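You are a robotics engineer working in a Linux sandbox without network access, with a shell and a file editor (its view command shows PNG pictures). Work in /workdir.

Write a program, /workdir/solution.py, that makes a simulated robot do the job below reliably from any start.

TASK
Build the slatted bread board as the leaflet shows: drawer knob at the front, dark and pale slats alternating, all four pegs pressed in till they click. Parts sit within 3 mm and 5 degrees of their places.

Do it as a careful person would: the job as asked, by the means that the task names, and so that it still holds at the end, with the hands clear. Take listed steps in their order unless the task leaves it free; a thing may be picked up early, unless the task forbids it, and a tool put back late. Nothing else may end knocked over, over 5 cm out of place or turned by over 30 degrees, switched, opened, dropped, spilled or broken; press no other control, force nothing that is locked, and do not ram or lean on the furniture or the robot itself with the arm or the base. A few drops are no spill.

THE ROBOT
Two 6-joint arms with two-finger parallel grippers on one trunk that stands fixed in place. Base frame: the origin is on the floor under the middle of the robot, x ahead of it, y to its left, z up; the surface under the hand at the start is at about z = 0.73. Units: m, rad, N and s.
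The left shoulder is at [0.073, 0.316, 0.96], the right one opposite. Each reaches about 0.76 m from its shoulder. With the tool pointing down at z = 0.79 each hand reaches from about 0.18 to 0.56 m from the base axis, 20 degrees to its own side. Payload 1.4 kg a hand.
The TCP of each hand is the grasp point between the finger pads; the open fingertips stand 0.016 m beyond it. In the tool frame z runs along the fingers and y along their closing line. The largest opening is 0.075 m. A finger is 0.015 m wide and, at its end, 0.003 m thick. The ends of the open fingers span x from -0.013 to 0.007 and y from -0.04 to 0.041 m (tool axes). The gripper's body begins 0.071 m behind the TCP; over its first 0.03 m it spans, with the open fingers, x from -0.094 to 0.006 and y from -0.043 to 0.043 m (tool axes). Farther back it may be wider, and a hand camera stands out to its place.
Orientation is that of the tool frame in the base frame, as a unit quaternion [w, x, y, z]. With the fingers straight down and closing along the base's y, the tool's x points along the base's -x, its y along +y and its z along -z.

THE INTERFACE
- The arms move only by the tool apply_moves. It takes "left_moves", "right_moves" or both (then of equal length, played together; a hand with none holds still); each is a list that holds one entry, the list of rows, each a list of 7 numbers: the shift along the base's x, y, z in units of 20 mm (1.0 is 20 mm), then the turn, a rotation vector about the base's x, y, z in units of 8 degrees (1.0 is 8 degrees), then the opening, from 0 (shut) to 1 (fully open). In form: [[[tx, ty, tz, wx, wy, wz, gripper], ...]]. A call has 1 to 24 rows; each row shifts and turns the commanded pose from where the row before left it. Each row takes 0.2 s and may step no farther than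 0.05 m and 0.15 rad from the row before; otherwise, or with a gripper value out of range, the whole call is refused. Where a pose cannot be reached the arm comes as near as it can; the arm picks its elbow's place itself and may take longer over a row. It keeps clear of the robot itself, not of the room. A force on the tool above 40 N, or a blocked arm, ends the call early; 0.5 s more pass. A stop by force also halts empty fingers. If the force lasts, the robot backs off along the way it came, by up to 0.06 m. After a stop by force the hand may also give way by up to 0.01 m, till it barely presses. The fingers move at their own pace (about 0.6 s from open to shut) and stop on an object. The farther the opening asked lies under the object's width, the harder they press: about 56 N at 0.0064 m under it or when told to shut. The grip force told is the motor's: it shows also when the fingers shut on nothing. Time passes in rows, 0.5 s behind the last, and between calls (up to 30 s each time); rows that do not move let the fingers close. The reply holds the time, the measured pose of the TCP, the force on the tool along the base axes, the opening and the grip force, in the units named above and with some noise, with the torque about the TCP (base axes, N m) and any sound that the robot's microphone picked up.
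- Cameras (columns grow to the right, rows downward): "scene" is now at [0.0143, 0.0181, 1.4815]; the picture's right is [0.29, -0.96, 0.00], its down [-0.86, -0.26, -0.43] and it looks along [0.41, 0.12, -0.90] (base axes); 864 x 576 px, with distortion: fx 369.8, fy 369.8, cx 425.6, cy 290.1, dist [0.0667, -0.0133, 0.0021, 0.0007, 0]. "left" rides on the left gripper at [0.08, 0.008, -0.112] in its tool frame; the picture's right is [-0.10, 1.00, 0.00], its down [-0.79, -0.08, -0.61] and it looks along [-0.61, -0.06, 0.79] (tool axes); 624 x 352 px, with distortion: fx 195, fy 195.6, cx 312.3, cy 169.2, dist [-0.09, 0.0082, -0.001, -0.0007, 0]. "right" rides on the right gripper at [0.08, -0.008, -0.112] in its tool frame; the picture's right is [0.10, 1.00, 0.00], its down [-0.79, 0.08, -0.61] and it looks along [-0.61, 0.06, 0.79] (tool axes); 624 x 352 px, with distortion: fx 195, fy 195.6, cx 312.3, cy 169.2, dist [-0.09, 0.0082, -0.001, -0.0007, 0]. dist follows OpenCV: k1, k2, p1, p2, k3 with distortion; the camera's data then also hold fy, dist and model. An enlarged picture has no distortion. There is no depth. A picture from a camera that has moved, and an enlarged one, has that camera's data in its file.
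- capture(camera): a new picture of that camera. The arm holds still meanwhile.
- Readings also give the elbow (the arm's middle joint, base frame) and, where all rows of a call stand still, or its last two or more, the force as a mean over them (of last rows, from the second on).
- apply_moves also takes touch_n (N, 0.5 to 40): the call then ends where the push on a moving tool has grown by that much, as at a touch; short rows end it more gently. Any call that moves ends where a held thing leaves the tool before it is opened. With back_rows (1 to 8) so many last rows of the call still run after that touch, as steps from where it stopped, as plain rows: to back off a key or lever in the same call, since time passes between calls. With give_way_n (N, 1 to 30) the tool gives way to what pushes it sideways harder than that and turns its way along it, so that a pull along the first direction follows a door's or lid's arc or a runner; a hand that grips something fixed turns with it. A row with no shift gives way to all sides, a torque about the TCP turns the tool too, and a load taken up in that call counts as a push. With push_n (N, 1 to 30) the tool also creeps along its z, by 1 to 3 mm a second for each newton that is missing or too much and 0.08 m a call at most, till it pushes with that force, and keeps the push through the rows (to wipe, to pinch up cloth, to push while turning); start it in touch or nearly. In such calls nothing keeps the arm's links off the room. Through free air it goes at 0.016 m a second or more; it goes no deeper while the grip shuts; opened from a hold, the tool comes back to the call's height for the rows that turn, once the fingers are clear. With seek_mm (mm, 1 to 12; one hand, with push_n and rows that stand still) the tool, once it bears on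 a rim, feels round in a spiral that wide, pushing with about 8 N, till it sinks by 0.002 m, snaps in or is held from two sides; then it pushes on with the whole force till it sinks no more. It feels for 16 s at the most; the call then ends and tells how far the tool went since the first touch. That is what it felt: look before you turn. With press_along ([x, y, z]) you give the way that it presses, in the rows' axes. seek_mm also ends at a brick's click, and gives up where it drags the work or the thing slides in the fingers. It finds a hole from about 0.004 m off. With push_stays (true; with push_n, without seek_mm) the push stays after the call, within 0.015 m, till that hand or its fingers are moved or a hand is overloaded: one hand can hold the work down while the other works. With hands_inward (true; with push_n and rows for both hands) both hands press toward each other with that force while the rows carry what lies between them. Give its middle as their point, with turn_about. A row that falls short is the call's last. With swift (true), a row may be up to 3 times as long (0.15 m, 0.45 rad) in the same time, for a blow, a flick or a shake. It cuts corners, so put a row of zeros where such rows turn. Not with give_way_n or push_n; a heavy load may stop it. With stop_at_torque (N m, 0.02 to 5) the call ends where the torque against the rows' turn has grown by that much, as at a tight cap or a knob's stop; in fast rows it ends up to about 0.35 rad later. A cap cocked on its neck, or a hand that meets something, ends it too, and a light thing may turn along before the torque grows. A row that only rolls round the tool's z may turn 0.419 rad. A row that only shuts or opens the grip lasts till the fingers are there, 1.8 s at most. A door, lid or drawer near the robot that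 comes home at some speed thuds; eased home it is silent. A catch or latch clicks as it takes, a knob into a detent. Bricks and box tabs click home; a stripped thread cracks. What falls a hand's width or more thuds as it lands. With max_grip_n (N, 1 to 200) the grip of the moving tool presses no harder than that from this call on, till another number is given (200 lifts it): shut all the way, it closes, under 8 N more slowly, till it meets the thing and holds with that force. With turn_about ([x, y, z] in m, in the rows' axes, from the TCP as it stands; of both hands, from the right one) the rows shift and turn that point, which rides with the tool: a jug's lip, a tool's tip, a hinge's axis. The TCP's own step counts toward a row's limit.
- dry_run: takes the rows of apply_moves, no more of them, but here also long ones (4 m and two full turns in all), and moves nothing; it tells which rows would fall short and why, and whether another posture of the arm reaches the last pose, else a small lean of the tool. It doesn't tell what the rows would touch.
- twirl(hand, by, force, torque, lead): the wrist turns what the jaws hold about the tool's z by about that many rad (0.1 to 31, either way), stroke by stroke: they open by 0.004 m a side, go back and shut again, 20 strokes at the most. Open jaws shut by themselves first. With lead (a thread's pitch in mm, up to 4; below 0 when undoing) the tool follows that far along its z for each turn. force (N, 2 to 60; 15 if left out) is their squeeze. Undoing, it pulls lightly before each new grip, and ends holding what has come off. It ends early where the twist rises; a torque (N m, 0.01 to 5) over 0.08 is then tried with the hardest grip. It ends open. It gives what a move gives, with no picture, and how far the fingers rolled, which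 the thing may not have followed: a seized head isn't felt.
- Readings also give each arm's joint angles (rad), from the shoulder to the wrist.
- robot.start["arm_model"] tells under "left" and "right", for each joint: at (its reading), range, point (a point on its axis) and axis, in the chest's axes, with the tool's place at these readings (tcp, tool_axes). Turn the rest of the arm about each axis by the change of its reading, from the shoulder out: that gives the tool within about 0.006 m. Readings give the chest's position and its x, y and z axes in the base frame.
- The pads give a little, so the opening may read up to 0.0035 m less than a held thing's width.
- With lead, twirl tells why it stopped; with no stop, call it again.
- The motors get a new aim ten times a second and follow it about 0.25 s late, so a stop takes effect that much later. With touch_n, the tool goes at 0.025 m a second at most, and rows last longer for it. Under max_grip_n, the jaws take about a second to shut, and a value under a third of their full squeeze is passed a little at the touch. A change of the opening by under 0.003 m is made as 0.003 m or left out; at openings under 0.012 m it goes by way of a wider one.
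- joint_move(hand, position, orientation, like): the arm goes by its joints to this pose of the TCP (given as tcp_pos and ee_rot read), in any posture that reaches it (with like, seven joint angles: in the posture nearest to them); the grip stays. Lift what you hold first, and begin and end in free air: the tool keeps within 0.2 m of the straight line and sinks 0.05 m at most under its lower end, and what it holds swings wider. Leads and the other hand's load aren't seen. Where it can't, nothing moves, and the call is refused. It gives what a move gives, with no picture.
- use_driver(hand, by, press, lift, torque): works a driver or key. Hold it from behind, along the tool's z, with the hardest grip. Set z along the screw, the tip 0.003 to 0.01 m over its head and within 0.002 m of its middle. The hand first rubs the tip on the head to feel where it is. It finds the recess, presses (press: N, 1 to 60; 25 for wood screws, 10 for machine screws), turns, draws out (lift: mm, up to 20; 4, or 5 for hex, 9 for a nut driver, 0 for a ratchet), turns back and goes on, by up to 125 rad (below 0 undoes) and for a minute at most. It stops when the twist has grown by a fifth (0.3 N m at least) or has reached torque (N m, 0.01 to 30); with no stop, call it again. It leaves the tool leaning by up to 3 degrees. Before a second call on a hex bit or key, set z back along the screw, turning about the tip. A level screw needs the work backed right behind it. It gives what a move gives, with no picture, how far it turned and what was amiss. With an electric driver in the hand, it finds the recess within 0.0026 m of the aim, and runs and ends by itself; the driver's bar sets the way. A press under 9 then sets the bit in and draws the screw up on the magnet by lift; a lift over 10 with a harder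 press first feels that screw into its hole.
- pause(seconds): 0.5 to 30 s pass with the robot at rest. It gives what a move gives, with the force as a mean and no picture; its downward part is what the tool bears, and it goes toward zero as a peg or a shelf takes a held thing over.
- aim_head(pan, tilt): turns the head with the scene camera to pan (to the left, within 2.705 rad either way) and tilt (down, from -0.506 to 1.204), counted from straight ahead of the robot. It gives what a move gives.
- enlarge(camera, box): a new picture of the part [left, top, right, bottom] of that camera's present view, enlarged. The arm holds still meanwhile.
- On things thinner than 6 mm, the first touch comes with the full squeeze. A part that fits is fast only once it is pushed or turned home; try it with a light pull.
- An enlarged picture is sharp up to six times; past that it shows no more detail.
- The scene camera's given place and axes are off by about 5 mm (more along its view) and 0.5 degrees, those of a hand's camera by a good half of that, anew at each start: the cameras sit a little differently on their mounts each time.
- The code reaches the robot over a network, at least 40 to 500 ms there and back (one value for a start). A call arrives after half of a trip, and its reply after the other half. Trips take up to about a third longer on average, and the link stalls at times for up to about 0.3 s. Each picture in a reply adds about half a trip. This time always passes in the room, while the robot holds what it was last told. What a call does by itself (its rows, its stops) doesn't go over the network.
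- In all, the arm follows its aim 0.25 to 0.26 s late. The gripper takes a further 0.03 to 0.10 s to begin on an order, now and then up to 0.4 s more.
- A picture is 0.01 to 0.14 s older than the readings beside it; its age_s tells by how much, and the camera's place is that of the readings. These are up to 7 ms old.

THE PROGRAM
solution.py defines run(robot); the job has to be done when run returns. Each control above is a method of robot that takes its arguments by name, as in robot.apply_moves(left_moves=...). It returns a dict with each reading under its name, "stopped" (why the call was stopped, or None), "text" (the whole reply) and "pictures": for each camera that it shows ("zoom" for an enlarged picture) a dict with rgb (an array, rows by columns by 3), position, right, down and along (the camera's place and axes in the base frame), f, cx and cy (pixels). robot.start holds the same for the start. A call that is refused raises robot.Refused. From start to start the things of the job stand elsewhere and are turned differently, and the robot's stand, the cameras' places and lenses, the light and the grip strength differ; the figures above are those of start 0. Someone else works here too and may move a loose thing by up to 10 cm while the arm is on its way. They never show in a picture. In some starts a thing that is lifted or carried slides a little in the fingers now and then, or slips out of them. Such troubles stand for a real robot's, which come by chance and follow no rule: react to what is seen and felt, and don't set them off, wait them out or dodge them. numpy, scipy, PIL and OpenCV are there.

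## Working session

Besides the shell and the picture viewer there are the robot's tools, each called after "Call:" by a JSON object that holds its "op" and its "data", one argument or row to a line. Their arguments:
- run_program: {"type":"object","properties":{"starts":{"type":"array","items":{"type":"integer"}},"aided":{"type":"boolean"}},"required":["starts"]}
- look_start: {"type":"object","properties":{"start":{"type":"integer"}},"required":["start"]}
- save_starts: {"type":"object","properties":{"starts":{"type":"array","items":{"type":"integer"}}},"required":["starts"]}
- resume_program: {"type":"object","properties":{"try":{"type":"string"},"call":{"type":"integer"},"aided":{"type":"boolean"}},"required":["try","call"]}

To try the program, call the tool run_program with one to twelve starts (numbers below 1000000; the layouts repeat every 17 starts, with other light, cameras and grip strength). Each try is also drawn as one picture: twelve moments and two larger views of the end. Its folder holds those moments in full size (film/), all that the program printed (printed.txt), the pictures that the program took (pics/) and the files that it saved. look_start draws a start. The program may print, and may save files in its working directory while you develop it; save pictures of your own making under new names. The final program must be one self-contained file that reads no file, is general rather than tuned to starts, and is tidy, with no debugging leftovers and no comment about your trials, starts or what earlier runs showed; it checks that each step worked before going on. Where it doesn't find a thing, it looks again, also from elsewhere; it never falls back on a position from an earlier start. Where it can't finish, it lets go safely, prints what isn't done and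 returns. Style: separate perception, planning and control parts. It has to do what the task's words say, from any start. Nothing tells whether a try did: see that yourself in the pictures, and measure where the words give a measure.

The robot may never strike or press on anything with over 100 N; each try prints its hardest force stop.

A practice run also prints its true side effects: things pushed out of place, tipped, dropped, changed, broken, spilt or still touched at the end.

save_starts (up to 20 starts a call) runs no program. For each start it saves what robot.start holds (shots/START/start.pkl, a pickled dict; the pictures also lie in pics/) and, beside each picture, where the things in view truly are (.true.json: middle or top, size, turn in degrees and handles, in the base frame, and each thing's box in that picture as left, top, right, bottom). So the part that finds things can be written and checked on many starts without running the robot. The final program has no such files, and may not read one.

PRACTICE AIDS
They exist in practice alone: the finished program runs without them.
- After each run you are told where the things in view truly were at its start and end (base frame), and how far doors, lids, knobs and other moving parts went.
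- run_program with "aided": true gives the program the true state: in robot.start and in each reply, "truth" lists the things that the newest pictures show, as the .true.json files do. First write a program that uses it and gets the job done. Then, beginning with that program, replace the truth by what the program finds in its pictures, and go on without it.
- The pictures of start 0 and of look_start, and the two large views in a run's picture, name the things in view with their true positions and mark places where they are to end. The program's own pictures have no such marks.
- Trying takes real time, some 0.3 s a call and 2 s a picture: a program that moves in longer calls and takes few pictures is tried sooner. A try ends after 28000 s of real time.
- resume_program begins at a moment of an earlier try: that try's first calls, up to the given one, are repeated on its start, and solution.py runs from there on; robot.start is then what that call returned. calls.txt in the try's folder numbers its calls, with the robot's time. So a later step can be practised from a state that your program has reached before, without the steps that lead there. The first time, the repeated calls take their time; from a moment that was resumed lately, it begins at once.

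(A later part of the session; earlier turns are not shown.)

Call:
{"op": "run_program", "data": {
  "starts": [17,18,19,21,22,23,25,27,29,30,31,33],
  "aided": true
}}

```text
start 17: the program ran to its end; ended at 285 s after 223 calls; force stops 0; side effects: none; picture: runs/011_start17/film.png
truly, at the start (base frame, m): bread board base middle [0.461, 0.191, 0.741], turned -89.0 degrees; notched rail middle [0.347, -0.002, 0.755], turned -92.0 degrees; notched rail middle [0.345, -0.068, 0.755], turned -92.0 degrees; back rail middle [0.548, 0.52, 0.755], turned -90.0 degrees; crumb drawer middle [0.34, -0.2, 0.755], turned -92.0 degrees; dark slat middle [0.258, 0.52, 0.752], turned -90.0 degrees; pale slat middle [0.422, 0.52, 0.752], turned -90.0 degrees; dark slat middle [0.299, 0.52, 0.752], turned -90.0 degrees; pale slat middle [0.34, 0.52, 0.752], turned -90.0 degrees; dark slat middle [0.381, 0.52, 0.752], turned -90.0 degrees; pale slat middle [0.504, 0.52, 0.752], turned -90.0 degrees; dark slat middle [0.463, 0.52, 0.752], turned -90.0 degrees; keeper strip middle [0.489, -0.135, 0.75], turned -2.0 degrees; keeper strip middle [0.539, -0.136, 0.75], turned -2.0 degrees; locking peg middle [0.28, 0.36, 0.769], turned -90.0 degrees; locking peg middle [0.35, 0.36, 0.769], turned -90.0 degrees
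truly, at the end (base frame, m): bread board base middle [0.396, 0.171, 0.741], turned -91.0 degrees; notched rail middle [0.398, 0.259, 0.761], turned -92.0 degrees; notched rail middle [0.394, 0.083, 0.761], turned 89.0 degrees; back rail middle [0.548, 0.52, 0.755], turned -90.0 degrees; crumb drawer middle [0.34, -0.2, 0.755], turned -92.0 degrees; dark slat middle [0.258, 0.52, 0.752], turned -90.0 degrees; pale slat middle [0.422, 0.52, 0.752], turned -90.0 degrees; dark slat middle [0.299, 0.52, 0.752], turned -90.0 degrees; pale slat middle [0.34, 0.52, 0.752], turned -90.0 degrees; dark slat middle [0.381, 0.52, 0.752], turned -90.0 degrees; pale slat middle [0.504, 0.52, 0.752], turned -90.0 degrees; dark slat middle [0.463, 0.52, 0.752], turned -90.0 degrees; keeper strip middle [0.396, 0.082, 0.782], turned -91.0 degrees; keeper strip middle [0.388, 0.257, 0.782], turned 88.0 degrees; locking peg middle [0.28, 0.36, 0.769], turned -90.0 degrees; locking peg middle [0.35, 0.36, 0.769], turned -90.0 degrees
Stopped, because there is no place for the keeper. Not done: right keeper, left keeper, back right peg, back left peg, front right peg, front left peg, pressing the back right peg, pressing the back left peg, pressing the front right peg, pressing the front left peg.
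done 3 clicked 0 real 824

start 18: the program ran to its end; ended at 680 s after 484 calls; force stops 0; side effects: crumb peg is still touched; picture: runs/011_start18/film.png
truly, at the start (base frame, m): bread board base middle [0.452, 0.078, 0.741], turned -86.0 degrees; notched rail middle [0.262, 0.076, 0.747], turned 162.0 degrees; notched rail middle [0.361, -0.154, 0.755], turned -92.0 degrees; back rail middle [0.548, 0.42, 0.755], turned -90.0 degrees; crumb drawer middle [0.357, -0.286, 0.755], turned -92.0 degrees; dark slat middle [0.258, 0.42, 0.752], turned -90.0 degrees; pale slat middle [0.422, 0.42, 0.752], turned -90.0 degrees; dark slat middle [0.299, 0.42, 0.752], turned -90.0 degrees; pale slat middle [0.34, 0.42, 0.752], turned -90.0 degrees; dark slat middle [0.381, 0.42, 0.752], turned -90.0 degrees; pale slat middle [0.504, 0.42, 0.752], turned -90.0 degrees; dark slat middle [0.463, 0.42, 0.752], turned -90.0 degrees; keeper strip middle [0.506, -0.22, 0.75], turned -2.0 degrees; keeper strip middle [0.556, -0.221, 0.75], turned -2.0 degrees; locking peg middle [0.28, 0.26, 0.769], turned -90.0 degrees; locking peg middle [0.35, 0.26, 0.769], turned -90.0 degrees
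truly, at the end (base frame, m): bread board base middle [0.399, 0.076, 0.741], turned -89.0 degrees; notched rail middle [0.401, -0.012, 0.761], turned 91.0 degrees; notched rail middle [0.397, 0.164, 0.761], turned -89.0 degrees; back rail middle [0.548, 0.42, 0.755], turned -90.0 degrees; crumb drawer middle [0.357, -0.286, 0.755], turned -92.0 degrees; dark slat middle [0.258, 0.42, 0.752], turned -90.0 degrees; pale slat middle [0.422, 0.42, 0.752], turned -90.0 degrees; dark slat middle [0.299, 0.42, 0.752], turned -90.0 degrees; pale slat middle [0.34, 0.42, 0.752], turned -90.0 degrees; dark slat middle [0.381, 0.42, 0.752], turned -90.0 degrees; pale slat middle [0.504, 0.42, 0.752], turned -90.0 degrees; dark slat middle [0.463, 0.42, 0.752], turned -90.0 degrees; keeper strip middle [0.401, -0.013, 0.782], turned -89.0 degrees; keeper strip middle [0.398, 0.164, 0.783], turned -89.0 degrees; locking peg middle [0.5, -0.011, 0.79], turned -49.0 degrees; locking peg middle [0.495, 0.166, 0.768], turned -88.0 degrees
tion.py", line 2570, in call
    if time.time() - _T0 > LIMIT: raise RuntimeError('dev time limit')
                                  ^^^^^^^^^^^^^^^^^^^^^^^^^^^^^^^^^^^^
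RuntimeError: dev time limit

done 8 clicked 0 real 2709

start 19: the program ran to its end; ended at 671 s after 467 calls; force stops 2, the hardest at 40 N; side effects: none; picture: runs/011_start19/film.png
truly, at the start (base frame, m): bread board base middle [0.447, 0.026, 0.741], turned -90.0 degrees; notched rail middle [0.348, -0.138, 0.755], turned -90.0 degrees; notched rail middle [0.332, -0.212, 0.755], turned -90.0 degrees; back rail middle [0.548, 0.37, 0.755], turned -90.0 degrees; crumb drawer middle [0.332, -0.344, 0.755], turned -90.0 degrees; dark slat middle [0.258, 0.37, 0.752], turned -90.0 degrees; pale slat middle [0.422, 0.37, 0.752], turned -90.0 degrees; dark slat middle [0.299, 0.37, 0.752], turned -90.0 degrees; pale slat middle [0.34, 0.37, 0.752], turned -90.0 degrees; dark slat middle [0.381, 0.37, 0.752], turned -90.0 degrees; pale slat middle [0.504, 0.37, 0.752], turned -90.0 degrees; dark slat middle [0.463, 0.37, 0.752], turned -90.0 degrees; keeper strip middle [0.478, -0.274, 0.75], turned 0.0 degrees; keeper strip middle [0.528, -0.273, 0.75], turned 0.0 degrees; locking peg middle [0.262, 0.207, 0.744], turned -62.0 degrees; locking peg middle [0.35, 0.21, 0.769], turned -90.0 degrees
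truly, at the end (base frame, m): bread board base middle [0.407, 0.024, 0.741], turned -89.0 degrees; notched rail middle [0.406, 0.112, 0.761], turned -89.0 degrees; notched rail middle [0.408, -0.064, 0.761], turned 90.0 degrees; back rail middle [0.548, 0.37, 0.755], turned -90.0 degrees; crumb drawer middle [0.332, -0.344, 0.755], turned -90.0 degrees; dark slat middle [0.258, 0.37, 0.752], turned -90.0 degrees; pale slat middle [0.422, 0.37, 0.752], turned -90.0 degrees; dark slat middle [0.299, 0.37, 0.752], turned -90.0 degrees; pale slat middle [0.34, 0.37, 0.752], turned -90.0 degrees; dark slat middle [0.381, 0.37, 0.752], turned -90.0 degrees; pale slat middle [0.504, 0.37, 0.752], turned -90.0 degrees; dark slat middle [0.463, 0.37, 0.752], turned -90.0 degrees; keeper strip middle [0.408, -0.065, 0.782], turned -90.0 degrees; keeper strip middle [0.407, 0.112, 0.783], turned -89.0 degrees; locking peg middle [0.31, -0.065, 0.79], turned 52.0 degrees; locking peg middle [0.506, -0.065, 0.792], turned 178.0 degrees
tion.py", line 2570, in call
    if time.time() - _T0 > LIMIT: raise RuntimeError('dev time limit')
                                  ^^^^^^^^^^^^^^^^^^^^^^^^^^^^^^^^^^^^
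RuntimeError: dev time limit

done 8 clicked 0 real 2700

start 21: the program ran to its end; ended at 606 s after 406 calls; force stops 0; side effects: crumb peg is still touched; picture: runs/011_start21/film.png
truly, at the start (base frame, m): bread board base middle [0.502, 0.183, 0.741], turned -89.0 degrees; notched rail middle [0.289, 0.087, 0.753], turned 3.0 degrees; notched rail middle [0.401, -0.052, 0.755], turned -91.0 degrees; back rail middle [0.598, 0.52, 0.755], turned -90.0 degrees; crumb drawer middle [0.377, -0.19, 0.755], turned -70.0 degrees; dark slat middle [0.308, 0.52, 0.752], turned -90.0 degrees; pale slat middle [0.478, 0.569, 0.751], turned -95.0 degrees; dark slat middle [0.349, 0.52, 0.752], turned -90.0 degrees; pale slat middle [0.39, 0.52, 0.752], turned -90.0 degrees; dark slat middle [0.431, 0.52, 0.752], turned -90.0 degrees; pale slat middle [0.554, 0.52, 0.752], turned -90.0 degrees; dark slat middle [0.513, 0.52, 0.752], turned -90.0 degrees; keeper strip middle [0.546, -0.117, 0.75], turned -1.0 degrees; keeper strip middle [0.596, -0.118, 0.75], turned -1.0 degrees; locking peg middle [0.33, 0.36, 0.769], turned -90.0 degrees; locking peg middle [0.4, 0.36, 0.769], turned -90.0 degrees
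truly, at the end (base frame, m): bread board base middle [0.389, 0.177, 0.741], turned -88.0 degrees; notched rail middle [0.392, 0.089, 0.761], turned 92.0 degrees; notched rail middle [0.387, 0.265, 0.761], turned -89.0 degrees; back rail middle [0.598, 0.52, 0.755], turned -90.0 degrees; crumb drawer middle [0.377, -0.19, 0.755], turned -70.0 degrees; dark slat middle [0.308, 0.52, 0.752], turned -90.0 degrees; pale slat middle [0.478, 0.569, 0.751], turned -95.0 degrees; dark slat middle [0.349, 0.52, 0.752], turned -90.0 degrees; pale slat middle [0.39, 0.52, 0.752], turned -90.0 degrees; dark slat middle [0.431, 0.52, 0.752], turned -90.0 degrees; pale slat middle [0.554, 0.52, 0.752], turned -90.0 degrees; dark slat middle [0.513, 0.52, 0.752], turned -90.0 degrees; keeper strip middle [0.392, 0.088, 0.783], turned -88.0 degrees; keeper strip middle [0.387, 0.265, 0.782], turned -88.0 degrees; locking peg middle [0.49, 0.092, 0.79], turned -73.0 degrees; locking peg middle [0.485, 0.267, 0.768], turned -88.0 degrees
tion.py", line 2570, in call
    if time.time() - _T0 > LIMIT: raise RuntimeError('dev time limit')
                                  ^^^^^^^^^^^^^^^^^^^^^^^^^^^^^^^^^^^^
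RuntimeError: dev time limit

done 8 clicked 0 real 2710

start 22: the program ran to its end; ended at 691 s after 521 calls; force stops 1, the hardest at 40 N; side effects: crumb peg is still touched; picture: runs/011_start22/film.png
truly, at the start (base frame, m): bread board base middle [0.482, 0.036, 0.741], turned -89.0 degrees; notched rail middle [0.383, -0.166, 0.755], turned -86.0 degrees; notched rail middle [0.388, -0.231, 0.755], turned -86.0 degrees; back rail middle [0.598, 0.37, 0.755], turned -90.0 degrees; crumb drawer middle [0.386, -0.355, 0.755], turned 91.0 degrees; dark slat middle [0.308, 0.37, 0.752], turned -90.0 degrees; pale slat middle [0.472, 0.37, 0.752], turned -90.0 degrees; dark slat middle [0.349, 0.37, 0.752], turned -90.0 degrees; pale slat middle [0.39, 0.37, 0.752], turned -90.0 degrees; dark slat middle [0.431, 0.37, 0.752], turned -90.0 degrees; pale slat middle [0.554, 0.37, 0.752], turned -90.0 degrees; dark slat middle [0.513, 0.37, 0.752], turned -90.0 degrees; keeper strip middle [0.538, -0.282, 0.75], turned 4.0 degrees; keeper strip middle [0.588, -0.278, 0.75], turned 4.0 degrees; locking peg middle [0.33, 0.21, 0.769], turned -90.0 degrees; locking peg middle [0.4, 0.21, 0.769], turned -90.0 degrees
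truly, at the end (base frame, m): bread board base middle [0.406, 0.015, 0.741], turned -89.0 degrees; notched rail middle [0.409, -0.073, 0.761], turned 92.0 degrees; notched rail middle [0.404, 0.102, 0.761], turned -89.0 degrees; back rail middle [0.598, 0.37, 0.755], turned -90.0 degrees; crumb drawer middle [0.397, -0.259, 0.755], turned 87.0 degrees; dark slat middle [0.308, 0.37, 0.752], turned -90.0 degrees; pale slat middle [0.472, 0.37, 0.752], turned -90.0 degrees; dark slat middle [0.349, 0.37, 0.752], turned -89.0 degrees; pale slat middle [0.39, 0.37, 0.752], turned -90.0 degrees; dark slat middle [0.431, 0.37, 0.752], turned -90.0 degrees; pale slat middle [0.554, 0.37, 0.752], turned -90.0 degrees; dark slat middle [0.513, 0.37, 0.752], turned -90.0 degrees; keeper strip middle [0.409, -0.073, 0.783], turned 91.0 degrees; keeper strip middle [0.405, 0.102, 0.783], turned -88.0 degrees; locking peg middle [0.507, -0.071, 0.791], turned -166.0 degrees; locking peg middle [0.503, 0.105, 0.791], turned -167.0 degrees
tion.py", line 2570, in call
    if time.time() - _T0 > LIMIT: raise RuntimeError('dev time limit')
                                  ^^^^^^^^^^^^^^^^^^^^^^^^^^^^^^^^^^^^
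RuntimeError: dev time limit

done 8 clicked 0 real 2719

start 23: the program ran to its end; ended at 653 s after 372 calls; force stops 0; side effects: crumb peg is still touched; picture: runs/011_start23/film.png
truly, at the start (base frame, m): bread board base middle [0.49, 0.01, 0.741], turned -92.0 degrees; notched rail middle [0.324, -0.049, 0.752], turned -179.0 degrees; notched rail middle [0.401, -0.221, 0.755], turned -94.0 degrees; back rail middle [0.598, 0.37, 0.755], turned -90.0 degrees; crumb drawer middle [0.391, -0.353, 0.755], turned -94.0 degrees; dark slat middle [0.308, 0.37, 0.752], turned -90.0 degrees; pale slat middle [0.472, 0.37, 0.752], turned -90.0 degrees; dark slat middle [0.349, 0.37, 0.752], turned -90.0 degrees; pale slat middle [0.39, 0.37, 0.752], turned -90.0 degrees; dark slat middle [0.431, 0.37, 0.752], turned -90.0 degrees; pale slat middle [0.554, 0.37, 0.752], turned -90.0 degrees; dark slat middle [0.513, 0.37, 0.752], turned -90.0 degrees; keeper strip middle [0.542, -0.294, 0.75], turned -4.0 degrees; keeper strip middle [0.592, -0.297, 0.75], turned -4.0 degrees; locking peg middle [0.33, 0.21, 0.769], turned -90.0 degrees; locking peg middle [0.4, 0.21, 0.769], turned -90.0 degrees
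truly, at the end (base frame, m): bread board base middle [0.393, 0.018, 0.741], turned -91.0 degrees; notched rail middle [0.395, 0.106, 0.761], turned -90.0 degrees; notched rail middle [0.393, -0.07, 0.761], turned 90.0 degrees; back rail middle [0.598, 0.37, 0.755], turned -90.0 degrees; crumb drawer middle [0.391, -0.353, 0.755], turned -94.0 degrees; dark slat middle [0.308, 0.37, 0.752], turned -90.0 degrees; pale slat middle [0.472, 0.37, 0.752], turned -90.0 degrees; dark slat middle [0.349, 0.37, 0.752], turned -90.0 degrees; pale slat middle [0.39, 0.37, 0.752], turned -90.0 degrees; dark slat middle [0.431, 0.37, 0.752], turned -90.0 degrees; pale slat middle [0.554, 0.37, 0.752], turned -90.0 degrees; dark slat middle [0.513, 0.37, 0.752], turned -90.0 degrees; keeper strip middle [0.393, -0.07, 0.782], turned 90.0 degrees; keeper strip middle [0.395, 0.106, 0.783], turned -90.0 degrees; locking peg middle [0.492, -0.069, 0.791], turned -174.0 degrees; locking peg middle [0.493, 0.105, 0.791], turned -150.0 degrees
tion.py", line 2570, in call
    if time.time() - _T0 > LIMIT: raise RuntimeError('dev time limit')
                                  ^^^^^^^^^^^^^^^^^^^^^^^^^^^^^^^^^^^^
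RuntimeError: dev time limit

done 8 clicked 0 real 2719

start 25: the program ran to its end; ended at 209 s after 143 calls; force stops 0; side effects: none; picture: runs/011_start25/film.png
truly, at the start (base frame, m): bread board base middle [0.436, 0.058, 0.741], turned -88.0 degrees; notched rail middle [0.259, 0.01, 0.752], turned 1.0 degrees; notched rail middle [0.354, -0.172, 0.755], turned -95.0 degrees; back rail middle [0.548, 0.42, 0.755], turned -90.0 degrees; crumb drawer middle [0.343, -0.303, 0.755], turned -95.0 degrees; dark slat middle [0.258, 0.42, 0.752], turned -90.0 degrees; pale slat middle [0.422, 0.42, 0.752], turned -90.0 degrees; dark slat middle [0.299, 0.42, 0.752], turned -90.0 degrees; pale slat middle [0.34, 0.42, 0.752], turned -90.0 degrees; dark slat middle [0.381, 0.42, 0.752], turned -90.0 degrees; pale slat middle [0.504, 0.42, 0.752], turned -90.0 degrees; dark slat middle [0.463, 0.42, 0.752], turned -90.0 degrees; keeper strip middle [0.495, -0.245, 0.75], turned -5.0 degrees; keeper strip middle [0.545, -0.249, 0.75], turned -5.0 degrees; locking peg middle [0.28, 0.26, 0.769], turned -90.0 degrees; locking peg middle [0.35, 0.26, 0.769], turned -90.0 degrees
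truly, at the end (base frame, m): bread board base middle [0.436, 0.058, 0.741], turned -88.0 degrees; notched rail middle [0.444, 0.115, 0.756], turned -77.0 degrees; notched rail middle [0.443, 0.029, 0.756], turned -64.0 degrees; back rail middle [0.548, 0.42, 0.755], turned -90.0 degrees; crumb drawer middle [0.343, -0.303, 0.755], turned -95.0 degrees; dark slat middle [0.258, 0.42, 0.752], turned -90.0 degrees; pale slat middle [0.422, 0.42, 0.752], turned -90.0 degrees; dark slat middle [0.299, 0.42, 0.752], turned -90.0 degrees; pale slat middle [0.34, 0.42, 0.752], turned -90.0 degrees; dark slat middle [0.381, 0.42, 0.752], turned -90.0 degrees; pale slat middle [0.504, 0.42, 0.752], turned -90.0 degrees; dark slat middle [0.463, 0.42, 0.752], turned -90.0 degrees; keeper strip middle [0.495, -0.245, 0.75], turned -5.0 degrees; keeper strip middle [0.545, -0.249, 0.75], turned -5.0 degrees; locking peg middle [0.28, 0.26, 0.769], turned -90.0 degrees; locking peg middle [0.35, 0.26, 0.769], turned -90.0 degrees
Stopped, because no way was found to fit the right rail. Not done: right rail, left rail, right keeper, left keeper, back right peg, back left peg, front right peg, front left peg, pressing the back right peg, pressing the back left peg, pressing the front right peg, pressing the front left peg.
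done 0 clicked 0 real 675

start 27: the program ran to its end; ended at 79 s after 35 calls; force stops 0; side effects: none; picture: runs/011_start27/film.png
truly, at the start (base frame, m): bread board base middle [0.489, 0.031, 0.741], turned -92.0 degrees; notched rail middle [0.378, -0.142, 0.755], turned -90.0 degrees; notched rail middle [0.377, -0.208, 0.755], turned -90.0 degrees; back rail middle [0.598, 0.37, 0.755], turned -90.0 degrees; crumb drawer middle [0.377, -0.34, 0.755], turned -90.0 degrees; dark slat middle [0.308, 0.37, 0.752], turned -90.0 degrees; pale slat middle [0.472, 0.37, 0.752], turned -90.0 degrees; dark slat middle [0.349, 0.37, 0.752], turned -90.0 degrees; pale slat middle [0.39, 0.37, 0.752], turned -90.0 degrees; dark slat middle [0.431, 0.37, 0.752], turned -90.0 degrees; pale slat middle [0.554, 0.37, 0.752], turned -90.0 degrees; dark slat middle [0.513, 0.37, 0.752], turned -90.0 degrees; keeper strip middle [0.523, -0.27, 0.75], turned 0.0 degrees; keeper strip middle [0.573, -0.27, 0.75], turned 0.0 degrees; locking peg middle [0.352, 0.191, 0.744], turned -83.0 degrees; locking peg middle [0.397, 0.195, 0.744], turned -10.0 degrees
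truly, at the end (base frame, m): bread board base middle [0.489, 0.031, 0.741], turned -92.0 degrees; notched rail middle [0.366, -0.169, 0.755], turned -89.0 degrees; notched rail middle [0.377, -0.208, 0.755], turned -90.0 degrees; back rail middle [0.598, 0.37, 0.755], turned -90.0 degrees; crumb drawer middle [0.377, -0.34, 0.755], turned -90.0 degrees; dark slat middle [0.308, 0.37, 0.752], turned -90.0 degrees; pale slat middle [0.472, 0.37, 0.752], turned -90.0 degrees; dark slat middle [0.349, 0.37, 0.752], turned -90.0 degrees; pale slat middle [0.39, 0.37, 0.752], turned -90.0 degrees; dark slat middle [0.431, 0.37, 0.752], turned -90.0 degrees; pale slat middle [0.554, 0.37, 0.752], turned -90.0 degrees; dark slat middle [0.513, 0.37, 0.752], turned -90.0 degrees; keeper strip middle [0.523, -0.27, 0.75], turned 0.0 degrees; keeper strip middle [0.573, -0.27, 0.75], turned 0.0 degrees; locking peg middle [0.352, 0.191, 0.744], turned -83.0 degrees; locking peg middle [0.397, 0.195, 0.744], turned -10.0 degrees
Stopped, because no way was found to fit the right rail. Not done: right rail, left rail, right keeper, left keeper, back right peg, back left peg, front right peg, front left peg, pressing the back right peg, pressing the back left peg, pressing the front right peg, pressing the front left peg.
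done 0 clicked 0 real 213

start 29: the program ran to its end; ended at 291 s after 200 calls; force stops 0; side effects: none; picture: runs/011_start29/film.png
truly, at the start (base frame, m): bread board base middle [0.46, 0.079, 0.741], turned -94.0 degrees; notched rail middle [0.329, -0.098, 0.755], turned -90.0 degrees; notched rail middle [0.329, -0.164, 0.755], turned -90.0 degrees; back rail middle [0.548, 0.42, 0.755], turned -90.0 degrees; crumb drawer middle [0.328, -0.296, 0.755], turned -90.0 degrees; dark slat middle [0.258, 0.42, 0.752], turned -90.0 degrees; pale slat middle [0.422, 0.42, 0.752], turned -90.0 degrees; dark slat middle [0.299, 0.42, 0.752], turned -90.0 degrees; pale slat middle [0.34, 0.42, 0.752], turned -90.0 degrees; dark slat middle [0.381, 0.42, 0.752], turned -90.0 degrees; pale slat middle [0.504, 0.42, 0.752], turned -90.0 degrees; dark slat middle [0.463, 0.42, 0.752], turned -90.0 degrees; keeper strip middle [0.474, -0.226, 0.75], turned 0.0 degrees; keeper strip middle [0.524, -0.226, 0.75], turned 0.0 degrees; locking peg middle [0.28, 0.26, 0.769], turned -90.0 degrees; locking peg middle [0.359, 0.28, 0.744], turned 136.0 degrees
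truly, at the end (base frame, m): bread board base middle [0.547, 0.087, 0.741], turned -96.0 degrees; notched rail middle [0.411, -0.089, 0.755], turned -91.0 degrees; notched rail middle [0.539, -0.001, 0.761], turned 84.0 degrees; back rail middle [0.548, 0.42, 0.755], turned -90.0 degrees; crumb drawer middle [0.328, -0.296, 0.755], turned -90.0 degrees; dark slat middle [0.258, 0.42, 0.752], turned -90.0 degrees; pale slat middle [0.422, 0.42, 0.752], turned -90.0 degrees; dark slat middle [0.299, 0.42, 0.752], turned -90.0 degrees; pale slat middle [0.34, 0.42, 0.752], turned -90.0 degrees; dark slat middle [0.381, 0.42, 0.752], turned -90.0 degrees; pale slat middle [0.504, 0.42, 0.752], turned -90.0 degrees; dark slat middle [0.463, 0.42, 0.752], turned -90.0 degrees; keeper strip middle [0.474, -0.226, 0.75], turned 0.0 degrees; keeper strip middle [0.524, -0.226, 0.75], turned 0.0 degrees; locking peg middle [0.28, 0.26, 0.769], turned -90.0 degrees; locking peg middle [0.359, 0.28, 0.744], turned 136.0 degrees
Stopped, because no clear way for the left hand. Not done: left rail, right keeper, left keeper, back right peg, back left peg, front right peg, front left peg, pressing the back right peg, pressing the back left peg, pressing the front right peg, pressing the front left peg.
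done 1 clicked 0 real 778

start 30: the program ran to its end; ended at 761 s after 454 calls; force stops 0; side effects: none; picture: runs/011_start30/film.png
truly, at the start (base frame, m): bread board base middle [0.544, -0.02, 0.741], turned -82.0 degrees; notched rail middle [0.431, -0.205, 0.755], turned -86.0 degrees; notched rail middle [0.435, -0.271, 0.755], turned -86.0 degrees; back rail middle [0.649, 0.331, 0.755], turned -89.0 degrees; crumb drawer middle [0.444, -0.403, 0.755], turned -86.0 degrees; dark slat middle [0.359, 0.325, 0.752], turned -89.0 degrees; pale slat middle [0.523, 0.329, 0.752], turned -89.0 degrees; dark slat middle [0.4, 0.326, 0.752], turned -89.0 degrees; pale slat middle [0.441, 0.327, 0.752], turned -89.0 degrees; dark slat middle [0.482, 0.328, 0.752], turned -89.0 degrees; pale slat middle [0.605, 0.33, 0.752], turned -89.0 degrees; dark slat middle [0.564, 0.329, 0.752], turned -89.0 degrees; keeper strip middle [0.585, -0.323, 0.75], turned 4.0 degrees; keeper strip middle [0.635, -0.32, 0.75], turned 4.0 degrees; locking peg middle [0.385, 0.165, 0.769], turned -89.0 degrees; locking peg middle [0.455, 0.167, 0.769], turned -89.0 degrees
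truly, at the end (base frame, m): bread board base middle [0.401, -0.027, 0.741], turned -86.0 degrees; notched rail middle [0.409, -0.115, 0.761], turned 95.0 degrees; notched rail middle [0.394, 0.06, 0.761], turned -86.0 degrees; back rail middle [0.649, 0.331, 0.755], turned -89.0 degrees; crumb drawer middle [0.444, -0.403, 0.755], turned -86.0 degrees; dark slat middle [0.359, 0.325, 0.752], turned -89.0 degrees; pale slat middle [0.523, 0.328, 0.752], turned -89.0 degrees; dark slat middle [0.4, 0.326, 0.752], turned -89.0 degrees; pale slat middle [0.441, 0.327, 0.752], turned -89.0 degrees; dark slat middle [0.482, 0.328, 0.752], turned -89.0 degrees; pale slat middle [0.605, 0.33, 0.752], turned -89.0 degrees; dark slat middle [0.564, 0.329, 0.752], turned -89.0 degrees; keeper strip middle [0.408, -0.115, 0.782], turned -86.0 degrees; keeper strip middle [0.394, 0.069, 0.782], turned 90.0 degrees; locking peg middle [0.506, -0.107, 0.791], turned -86.0 degrees; locking peg middle [0.492, 0.068, 0.792], turned -136.0 degrees
tion.py", line 2570, in call
    if time.time() - _T0 > LIMIT: raise RuntimeError('dev time limit')
                                  ^^^^^^^^^^^^^^^^^^^^^^^^^^^^^^^^^^^^
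RuntimeError: dev time limit

done 7 clicked 0 real 2705

start 31: the program ran to its end; ended at 728 s after 440 calls; force stops 0; side effects: crumb peg is still touched; picture: runs/011_start31/film.png
truly, at the start (base frame, m): bread board base middle [0.448, 0.069, 0.741], turned -94.0 degrees; notched rail middle [0.354, -0.09, 0.755], turned -91.0 degrees; notched rail middle [0.352, -0.156, 0.755], turned -91.0 degrees; back rail middle [0.546, 0.425, 0.755], turned -91.0 degrees; crumb drawer middle [0.349, -0.288, 0.755], turned -91.0 degrees; dark slat middle [0.256, 0.431, 0.752], turned -91.0 degrees; pale slat middle [0.42, 0.428, 0.752], turned -91.0 degrees; dark slat middle [0.297, 0.43, 0.752], turned -91.0 degrees; pale slat middle [0.338, 0.429, 0.752], turned -91.0 degrees; dark slat middle [0.379, 0.429, 0.752], turned -91.0 degrees; pale slat middle [0.502, 0.426, 0.752], turned -91.0 degrees; dark slat middle [0.461, 0.427, 0.752], turned -91.0 degrees; keeper strip middle [0.497, -0.221, 0.75], turned -1.0 degrees; keeper strip middle [0.547, -0.222, 0.75], turned -1.0 degrees; locking peg middle [0.275, 0.27, 0.769], turned -91.0 degrees; locking peg middle [0.345, 0.269, 0.769], turned -91.0 degrees
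truly, at the end (base frame, m): bread board base middle [0.395, 0.08, 0.741], turned -90.0 degrees; notched rail middle [0.395, 0.168, 0.761], turned -90.0 degrees; notched rail middle [0.396, -0.007, 0.761], turned 91.0 degrees; back rail middle [0.546, 0.425, 0.755], turned -91.0 degrees; crumb drawer middle [0.349, -0.288, 0.755], turned -91.0 degrees; dark slat middle [0.256, 0.431, 0.752], turned -91.0 degrees; pale slat middle [0.42, 0.428, 0.752], turned -91.0 degrees; dark slat middle [0.297, 0.43, 0.752], turned -91.0 degrees; pale slat middle [0.338, 0.429, 0.752], turned -91.0 degrees; dark slat middle [0.379, 0.429, 0.752], turned -91.0 degrees; pale slat middle [0.502, 0.426, 0.752], turned -91.0 degrees; dark slat middle [0.461, 0.427, 0.752], turned -91.0 degrees; keeper strip middle [0.397, -0.007, 0.783], turned -90.0 degrees; keeper strip middle [0.395, 0.168, 0.783], turned -90.0 degrees; locking peg middle [0.496, -0.005, 0.79], turned -51.0 degrees; locking peg middle [0.493, 0.169, 0.768], turned -90.0 degrees
tion.py", line 2570, in call
    if time.time() - _T0 > LIMIT: raise RuntimeError('dev time limit')
                                  ^^^^^^^^^^^^^^^^^^^^^^^^^^^^^^^^^^^^
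RuntimeError: dev time limit

done 8 clicked 0 real 2713

start 33: the program ran to its end; ended at 310 s after 219 calls; force stops 0; side effects: none; picture: runs/011_start33/film.png
truly, at the start (base frame, m): bread board base middle [0.433, 0.149, 0.741], turned -89.0 degrees; notched rail middle [0.33, -0.05, 0.755], turned -85.0 degrees; notched rail middle [0.336, -0.115, 0.755], turned -85.0 degrees; back rail middle [0.555, 0.481, 0.755], turned -91.0 degrees; crumb drawer middle [0.347, -0.247, 0.755], turned -85.0 degrees; dark slat middle [0.265, 0.485, 0.752], turned -91.0 degrees; pale slat middle [0.429, 0.483, 0.752], turned -91.0 degrees; dark slat middle [0.306, 0.485, 0.752], turned -91.0 degrees; pale slat middle [0.347, 0.484, 0.752], turned -91.0 degrees; dark slat middle [0.388, 0.484, 0.752], turned -91.0 degrees; pale slat middle [0.511, 0.482, 0.752], turned -91.0 degrees; dark slat middle [0.47, 0.482, 0.752], turned -91.0 degrees; keeper strip middle [0.486, -0.164, 0.75], turned 5.0 degrees; keeper strip middle [0.536, -0.16, 0.75], turned 5.0 degrees; locking peg middle [0.276, 0.345, 0.744], turned 7.0 degrees; locking peg middle [0.347, 0.303, 0.744], turned -2.0 degrees
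truly, at the end (base frame, m): bread board base middle [0.391, 0.129, 0.741], turned -90.0 degrees; notched rail middle [0.391, 0.217, 0.761], turned -90.0 degrees; notched rail middle [0.39, 0.041, 0.761], turned 90.0 degrees; back rail middle [0.555, 0.481, 0.755], turned -91.0 degrees; crumb drawer middle [0.347, -0.247, 0.755], turned -85.0 degrees; dark slat middle [0.265, 0.485, 0.752], turned -91.0 degrees; pale slat middle [0.429, 0.483, 0.752], turned -91.0 degrees; dark slat middle [0.306, 0.485, 0.752], turned -91.0 degrees; pale slat middle [0.347, 0.484, 0.752], turned -91.0 degrees; dark slat middle [0.388, 0.484, 0.752], turned -91.0 degrees; pale slat middle [0.511, 0.482, 0.752], turned -91.0 degrees; dark slat middle [0.47, 0.482, 0.752], turned -91.0 degrees; keeper strip middle [0.391, 0.04, 0.782], turned -88.0 degrees; keeper strip middle [0.391, 0.216, 0.782], turned 90.0 degrees; locking peg middle [0.276, 0.347, 0.744], turned 74.0 degrees; locking peg middle [0.347, 0.304, 0.744], turned 65.0 degrees
Stopped, because the left camera doesn't show what it should. Not done: back right peg, back left peg, front right peg, front left peg, pressing the back right peg, pressing the back left peg, pressing the front right peg, pressing the front left peg.
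done 4 clicked 0 real 795
```

```bash
cd /workdir/runs && grep -E "press|SOUND|SETBACK|STOP|depth" 011_start18/notes.txt | cut -c1-200 | head -90
```

```text
76 100 SETBACK the base doesn't slide
95 126 SETBACK the base doesn't slide
114 150 SETBACK the base doesn't slide
211 271 depth 0.85 [88.3 98.1 31.5]
241 304 depth 0.89 [-87.6  98.   31.2]
269 335 depth 0.85 [ 87.9 -97.4  31.4]
340 428 SETBACK the peg didn't go in
357 446 depth 0.89 [88.1 97.9 30.7]
357 446 depth 0.95 [-88.3  98.9  30. ]
357 446 depth 0.75 [ 88.  -98.2  33.6]
398 521 depth 0.89 [-87.2 -98.   29.8]
400 526 depth 0.85 [88.4 98.7 29.5]
400 526 depth 0.86 [-87.8  97.3  32.2]
400 526 depth 0.72 [ 88.6 -99.1  35.7]
400 526 depth 0.85 [-88.4 -96.5  27. ]
402 531 depth 0.86 [88.1 98.  30.8]
405 533 depth 0.86 [88.3 98.7 29.4]
406 535 press left 15.07 29.43
407 538 pressed 6 [ 89.6 100.1  91.2] [ 0.1 -0.7  0. ] [ 2.5 -2.4  7.2]
408 541 pressed 10 [ 91.5 101.1  89.4] [ 0.4 -1.3  0. ] [-4.   2.8  7.8]
409 543 pressed 14 [ 92.4 101.5  88.1] [ 0.5 -1.7 -0. ] [ 0.9 -0.6 15.2]
410 546 pressed 18 [ 93.1 102.   86.9] [ 0.7 -2.  -0. ] [-1.7 -0.3 19.9]
411 548 pressed 22 [ 93.6 102.   85. ] [ 0.8 -2.  -0. ] [-2.2 -0.4 23.8]
412 551 pressed 26 [ 93.8 100.9  82.5] [ 0.9 -1.9 -0. ] [-3.6  0.4 25.2]
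413 554 pressed 30 [ 94.3 101.   77.2] [ 1.  -2.1 -0.1] [-5.1  2.2 28.2]
415 555 depth 0.88 [87.8 99.  26.5]
417 559 depth 0.88 [-88.   97.7  30.9]
421 563 depth 0.88 [-87.3  97.6  29.7]
424 566 press left 15.07 29.69
425 569 pressed 6 [-88.   98.4  92.5] [-0.1 -0.1  0. ] [0.1 1.4 7.4]
426 572 pressed 10 [-88.4  98.8  90.6] [-0.2 -0.2  0. ] [ 0.8  0.8 10.9]
427 574 pressed 14 [-88.8  97.6  78.9] [-0.1 -0.1 -0.2] [-0.1 -0.3  8.2]
428 577 pressed 18 [-89.7  97.6  67.6] [ 0.1 -0.1 -0.2] [ 0.6  0.  17.2]
429 579 pressed 22 [-89.9  97.2  66.4] [ 0.1  0.  -0.3] [-1.5  1.5 22.5]
430 582 pressed 26 [-90.2  97.   65.9] [ 0.1  0.  -0.3] [-2.8  0.9 25.9]
431 584 pressed 30 [-91.2  94.2  60.7] [ 0.6  0.2 -0.4] [-2.4  1.9 29.1]
433 586 depth 0.81 [-88.2  97.8   6.5]
435 592 depth 0.88 [ 87.8 -97.3  29.4]
439 596 depth 0.80 [ 88.2 -97.9  30.5]
441 598 press left 15.07 30.54
442 601 pressed 6 [ 88.8 -98.2  93.5] [ 0.6 -0.1 -0.2] [-0.6 -0.6  7. ]
443 603 pressed 10 [ 89.6 -98.1  92.2] [ 0.6 -0.1 -0.2] [-0.1 -0.8 11.1]
444 606 pressed 14 [ 90.7 -98.1  91.3] [ 0.9  0.1 -0.2] [ 0.  -1.5 15.3]
445 609 pressed 18 [  88.  -100.2   70.8] [ 0.1  0.4 -0. ] [-0.7  0.   8.8]
446 611 pressed 22 [  87.3 -100.6   68.4] [0.3 0.5 0.2] [-2.5  2.2 22.4]
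447 614 pressed 26 [  87.2 -100.7   67.9] [0.1 0.5 0.4] [-2.5  1.6 26. ]
448 616 pressed 30 [  84.5 -103.1   62.7] [-0.6  0.7  0.5] [-1.7  1.9 29.9]
450 618 depth 0.76 [ 88.5 -98.3   5.9]
452 624 depth 0.88 [-87.9 -98.3  31.1]
456 627 depth 0.88 [-87.8 -98.3  31.2]
459 631 press left 15.07 31.18
460 633 pressed 6 [-87.8 -97.2  94.7] [-0.2  0.   0. ] [ 0.9 -0.7  6.9]
461 636 pressed 10 [-87.2 -96.4  93.5] [-0.4 -0.2  0. ] [ 0.   0.1 11.6]
462 638 pressed 14 [-86.9 -96.6  92. ] [-0.4 -0.2 -0.1] [-0.8  0.5 15.4]
463 641 pressed 18 [-89.  -98.8  78.2] [ 0.1  0.3 -0.3] [-0.3  0.6  9. ]
464 644 pressed 22 [-90.  -99.4  69.4] [ 0.2  0.4 -0.4] [-2.5  2.  23. ]
465 646 pressed 26 [-90.1 -99.6  68.5] [ 0.2  0.5 -0.7] [-3.3  2.  25.8]
466 649 pressed 30 [ -91.2 -102.    65.8] [ 0.5  0.9 -0.9] [-1.9  1.8 29.6]
468 651 depth 0.81 [-88.4 -98.2   6.1]
470 656 depth 0.86 [87.9 97.4 29.5]
470 656 depth 0.90 [-88.1  97.2   8.4]
470 656 depth 0.89 [ 88.  -98.3   6.7]
470 656 depth 0.91 [-88.2 -98.1   7. ]
470 656 SETBACK a peg didn't click
474 656 depth 0.92 [88.1 99.6 25.4]
474 656 depth 0.88 [-88.2  98.1   7.1]
474 656 depth 0.95 [  87.8 -100.4   13.1]
474 656 depth 0.95 [ -87.3 -100.    13.1]
476 667 depth 0.81 [88.3 98.2 28.6]
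480 671 depth 0.85 [88.3 98.9 26.4]
482 674 press left 15.07 26.44
483 677 pressed 6 [89.5 99.3 84.2] [ 0.1 -0.5  0. ] [-4.   2.   4.4]
484 680 pressed 10 [ 90.8 100.4  82.8] [ 0.1 -1.1  0. ] [ 1.  -0.9 10.2]
    if spot.name not in self.clicked and self.skills.press(self.done[spot.name]):
  File "solution.py", line 2286, in press
    hand.play([None] * 10, push_n=force, press_along=[0, 0, -1])
```

```bash
cd /workdir/runs && for s in 011_*; do echo "== $s"; grep -E "SETBACK|STOP|SOUND" $s/notes.txt | cut -c1-150 | head -14; done
```

```text
== 011_start17
79 112 SETBACK the base doesn't slide
101 140 SETBACK the base doesn't slide
121 165 SETBACK the base doesn't slide
216 271 SETBACK the keeper didn't go in
217 272 SETBACK there is no place for the keeper
218 274 SETBACK there is no place for the keeper
218 274 SETBACK there is no place for the keeper
218 274 SETBACK there is no place for the keeper
== 011_start18
76 100 SETBACK the base doesn't slide
95 126 SETBACK the base doesn't slide
114 150 SETBACK the base doesn't slide
340 428 SETBACK the peg didn't go in
470 656 SETBACK a peg didn't click
== 011_start19
89 121 SETBACK the base doesn't slide
109 146 SETBACK the base doesn't slide
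110 147 STOP stopped in row 1 (left hand): the force on the tool passed its limit at 40 N (the readings
127 167 SETBACK the base doesn't slide
145 190 SETBACK the base doesn't slide
146 191 STOP stopped in row 1 (right hand): the force on the tool passed its limit at 40 N (the reading
344 450 SETBACK the base isn't where it was
461 662 SETBACK a peg didn't click
467 671 SETBACK a peg isn't where it was
== 011_start21
301 418 SETBACK a peg isn't where it was
375 555 SETBACK a peg didn't click
== 011_start22
92 126 SETBACK the base doesn't slide
111 151 SETBACK the base doesn't slide
112 152 STOP stopped in row 1 (left hand): the force on the tool passed its limit at 40 N (the readings
128 173 SETBACK the base doesn't slide
148 198 SETBACK the base doesn't slide
174 235 SETBACK the right camera doesn't show what it should
203 272 SETBACK a drawer has been moved
213 285 SETBACK the right camera doesn't show what it should
450 570 SETBACK something holds the right hand back
== 011_start23
284 450 SETBACK a part isn't in its place
358 629 SETBACK a peg didn't click
== 011_start25
83 114 SETBACK the rail didn't go in
122 183 SETBACK something holds the right hand back
126 189 SETBACK something holds the right hand back
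130 195 SETBACK something holds the right hand back
136 202 STOP stopped in row 5 (right hand): the force on the tool changed by as much as was asked; the 
143 208 SETBACK no way was found to fit the right rail
== 011_start27
17 34 SETBACK the rail isn't where it was
23 40 SETBACK no way was found to fit the right rail
27 40 SETBACK no way was found to fit the right rail
31 40 SETBACK no way was found to fit the right rail
35 40 SETBACK no way was found to fit the right rail
== 011_start29
40 61 SETBACK the base isn't where it was
95 144 SETBACK no clear way for the left hand
115 171 SETBACK no clear way for the left hand
135 197 SETBACK no clear way for the left hand
154 225 SETBACK no clear way for the left hand
174 251 SETBACK no clear way for the left hand
193 277 SETBACK no clear way for the left hand
== 011_start30
290 471 SETBACK the peg didn't go in
383 616 SETBACK the keeper isn't where it was
438 729 SETBACK the keeper isn't where it was
== 011_start31
89 146 SETBACK the base doesn't slide
107 174 SETBACK the base doesn't slide
243 381 SETBACK the base isn't where it was
274 430 SETBACK the base isn't where it was
424 698 SETBACK a peg didn't click
== 011_start33
69 93 SETBACK the base doesn't slide
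87 115 SETBACK the base doesn't slide
181 241 SETBACK something holds the left hand back
193 258 SETBACK something holds the left hand back
201 272 SETBACK the left camera doesn't show what it should
209 290 SETBACK the left camera doesn't show what it should
217 307 SETBACK the left camera doesn't show what it should
```

```bash
cd /workdir/dev && cat > t49.py <<'EOF'
import pickle,sys
S,L=pickle.load(open('/workdir/runs/011_start18/log.pkl','rb'))
for k in (427,428,445):
    n,kw,r=L[k-1]; print(k,n,{a:b for a,b in kw.items() if 'moves' not in a},[a for a in r]); 
    t=r['text']; print([l[:200] for l in t.split('\n') if not l.startswith(('left_','right_','chest','truth','head'))][:12])
import collections
c=collections.Counter()
for n,kw,r in L:
    for l in r['text'].split('\n'):
        import re
        c[re.sub(r'[-\d.]+','#',l)[:70]]+=1
for l,v in c.most_common(60): print(v,l)
EOF
python3 t49.py | cut -c1-700
```

```text
427 apply_moves {'push_n': 14, 'press_along': [0, 0, -1]} ['stopped', 'text', 'time_s', 'left_tcp_pos', 'left_ee_rot', 'left_wrist_force', 'left_mean force', 'left_torque', 'left_width', 'left_finger_force', 'left_joint angles', 'left_elbow', 'right_tcp_pos', 'right_ee_rot', 'right_wrist_force', 'right_mean force', 'right_torque', 'right_width', 'right_finger_force', 'right_joint angles', 'right_elbow', "left joints allow a turn about the tool's z of", 'chest position', 'chest axes', 'head pan, tilt', 'truth', 'pictures']
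['time_s: 574.1', "left joints allow a turn about the tool's z of: [0.698, -3.491]"]
428 apply_moves {'push_n': 18, 'press_along': [0, 0, -1]} ['stopped', 'text', 'time_s', 'left_tcp_pos', 'left_ee_rot', 'left_wrist_force', 'left_mean force', 'left_torque', 'left_width', 'left_finger_force', 'left_joint angles', 'left_elbow', 'right_tcp_pos', 'right_ee_rot', 'right_wrist_force', 'right_mean force', 'right_torque', 'right_width', 'right_finger_force', 'right_joint angles', 'right_elbow', "left joints allow a turn about the tool's z of", 'chest position', 'chest axes', 'head pan, tilt', 'heard', 'truth', 'pictures']
['time_s: 576.7', "left joints allow a turn about the tool's z of: [0.698, -3.491]", 'heard: snap']
445 apply_moves {'push_n': 18, 'press_along': [0, 0, -1]} ['stopped', 'text', 'time_s', 'left_tcp_pos', 'left_ee_rot', 'left_wrist_force', 'left_mean force', 'left_torque', 'left_width', 'left_finger_force', 'left_joint angles', 'left_elbow', 'right_tcp_pos', 'right_ee_rot', 'right_wrist_force', 'right_mean force', 'right_torque', 'right_width', 'right_finger_force', 'right_joint angles', 'right_elbow', "left joints allow a turn about the tool's z of", 'chest position', 'chest axes', 'head pan, tilt', 'heard', 'truth', 'pictures']
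['time_s: 608.6', "left joints allow a turn about the tool's z of: [3.665, -0.524]", 'heard: snap']
308 time_s: #
308 left_tcp_pos: [#, #, #]
308 left_ee_rot: [#, #, #, #]
308 left_wrist_force: [#, #, #]
308 left_torque: [#, #, #]
308 left_width: #
308 left_finger_force: #
308 left_joint angles: [#, #, #, #, #, #, #]
308 left_elbow: [#, #, #]
308 right_tcp_pos: [#, #, #]
308 right_ee_rot: [#, #, #, #]
308 right_wrist_force: [#, #, #]
308 right_torque: [#, #, #]
308 right_width: #
308 right_finger_force: #
308 right_joint angles: [#, #, #, #, #, #, #]
308 right_elbow: [#, #, #]
308 chest position: [#, #, #]
308 chest axes: [[#, #, #], [#, #, #], [#, #, #]]
308 head pan, tilt: [#, #]
262 left joints allow a turn about the tool's z of: [#, #]
175 # times; it has an f, cx and cy of its own
58 left_mean force: [#, #, #]
58 right_mean force: [#, #, #]
45 right joints allow a turn about the tool's z of: [#, #]
4 left hand out of reach, approached as far as the arm can: row # (row #
3 heard: snap
1 taken
```

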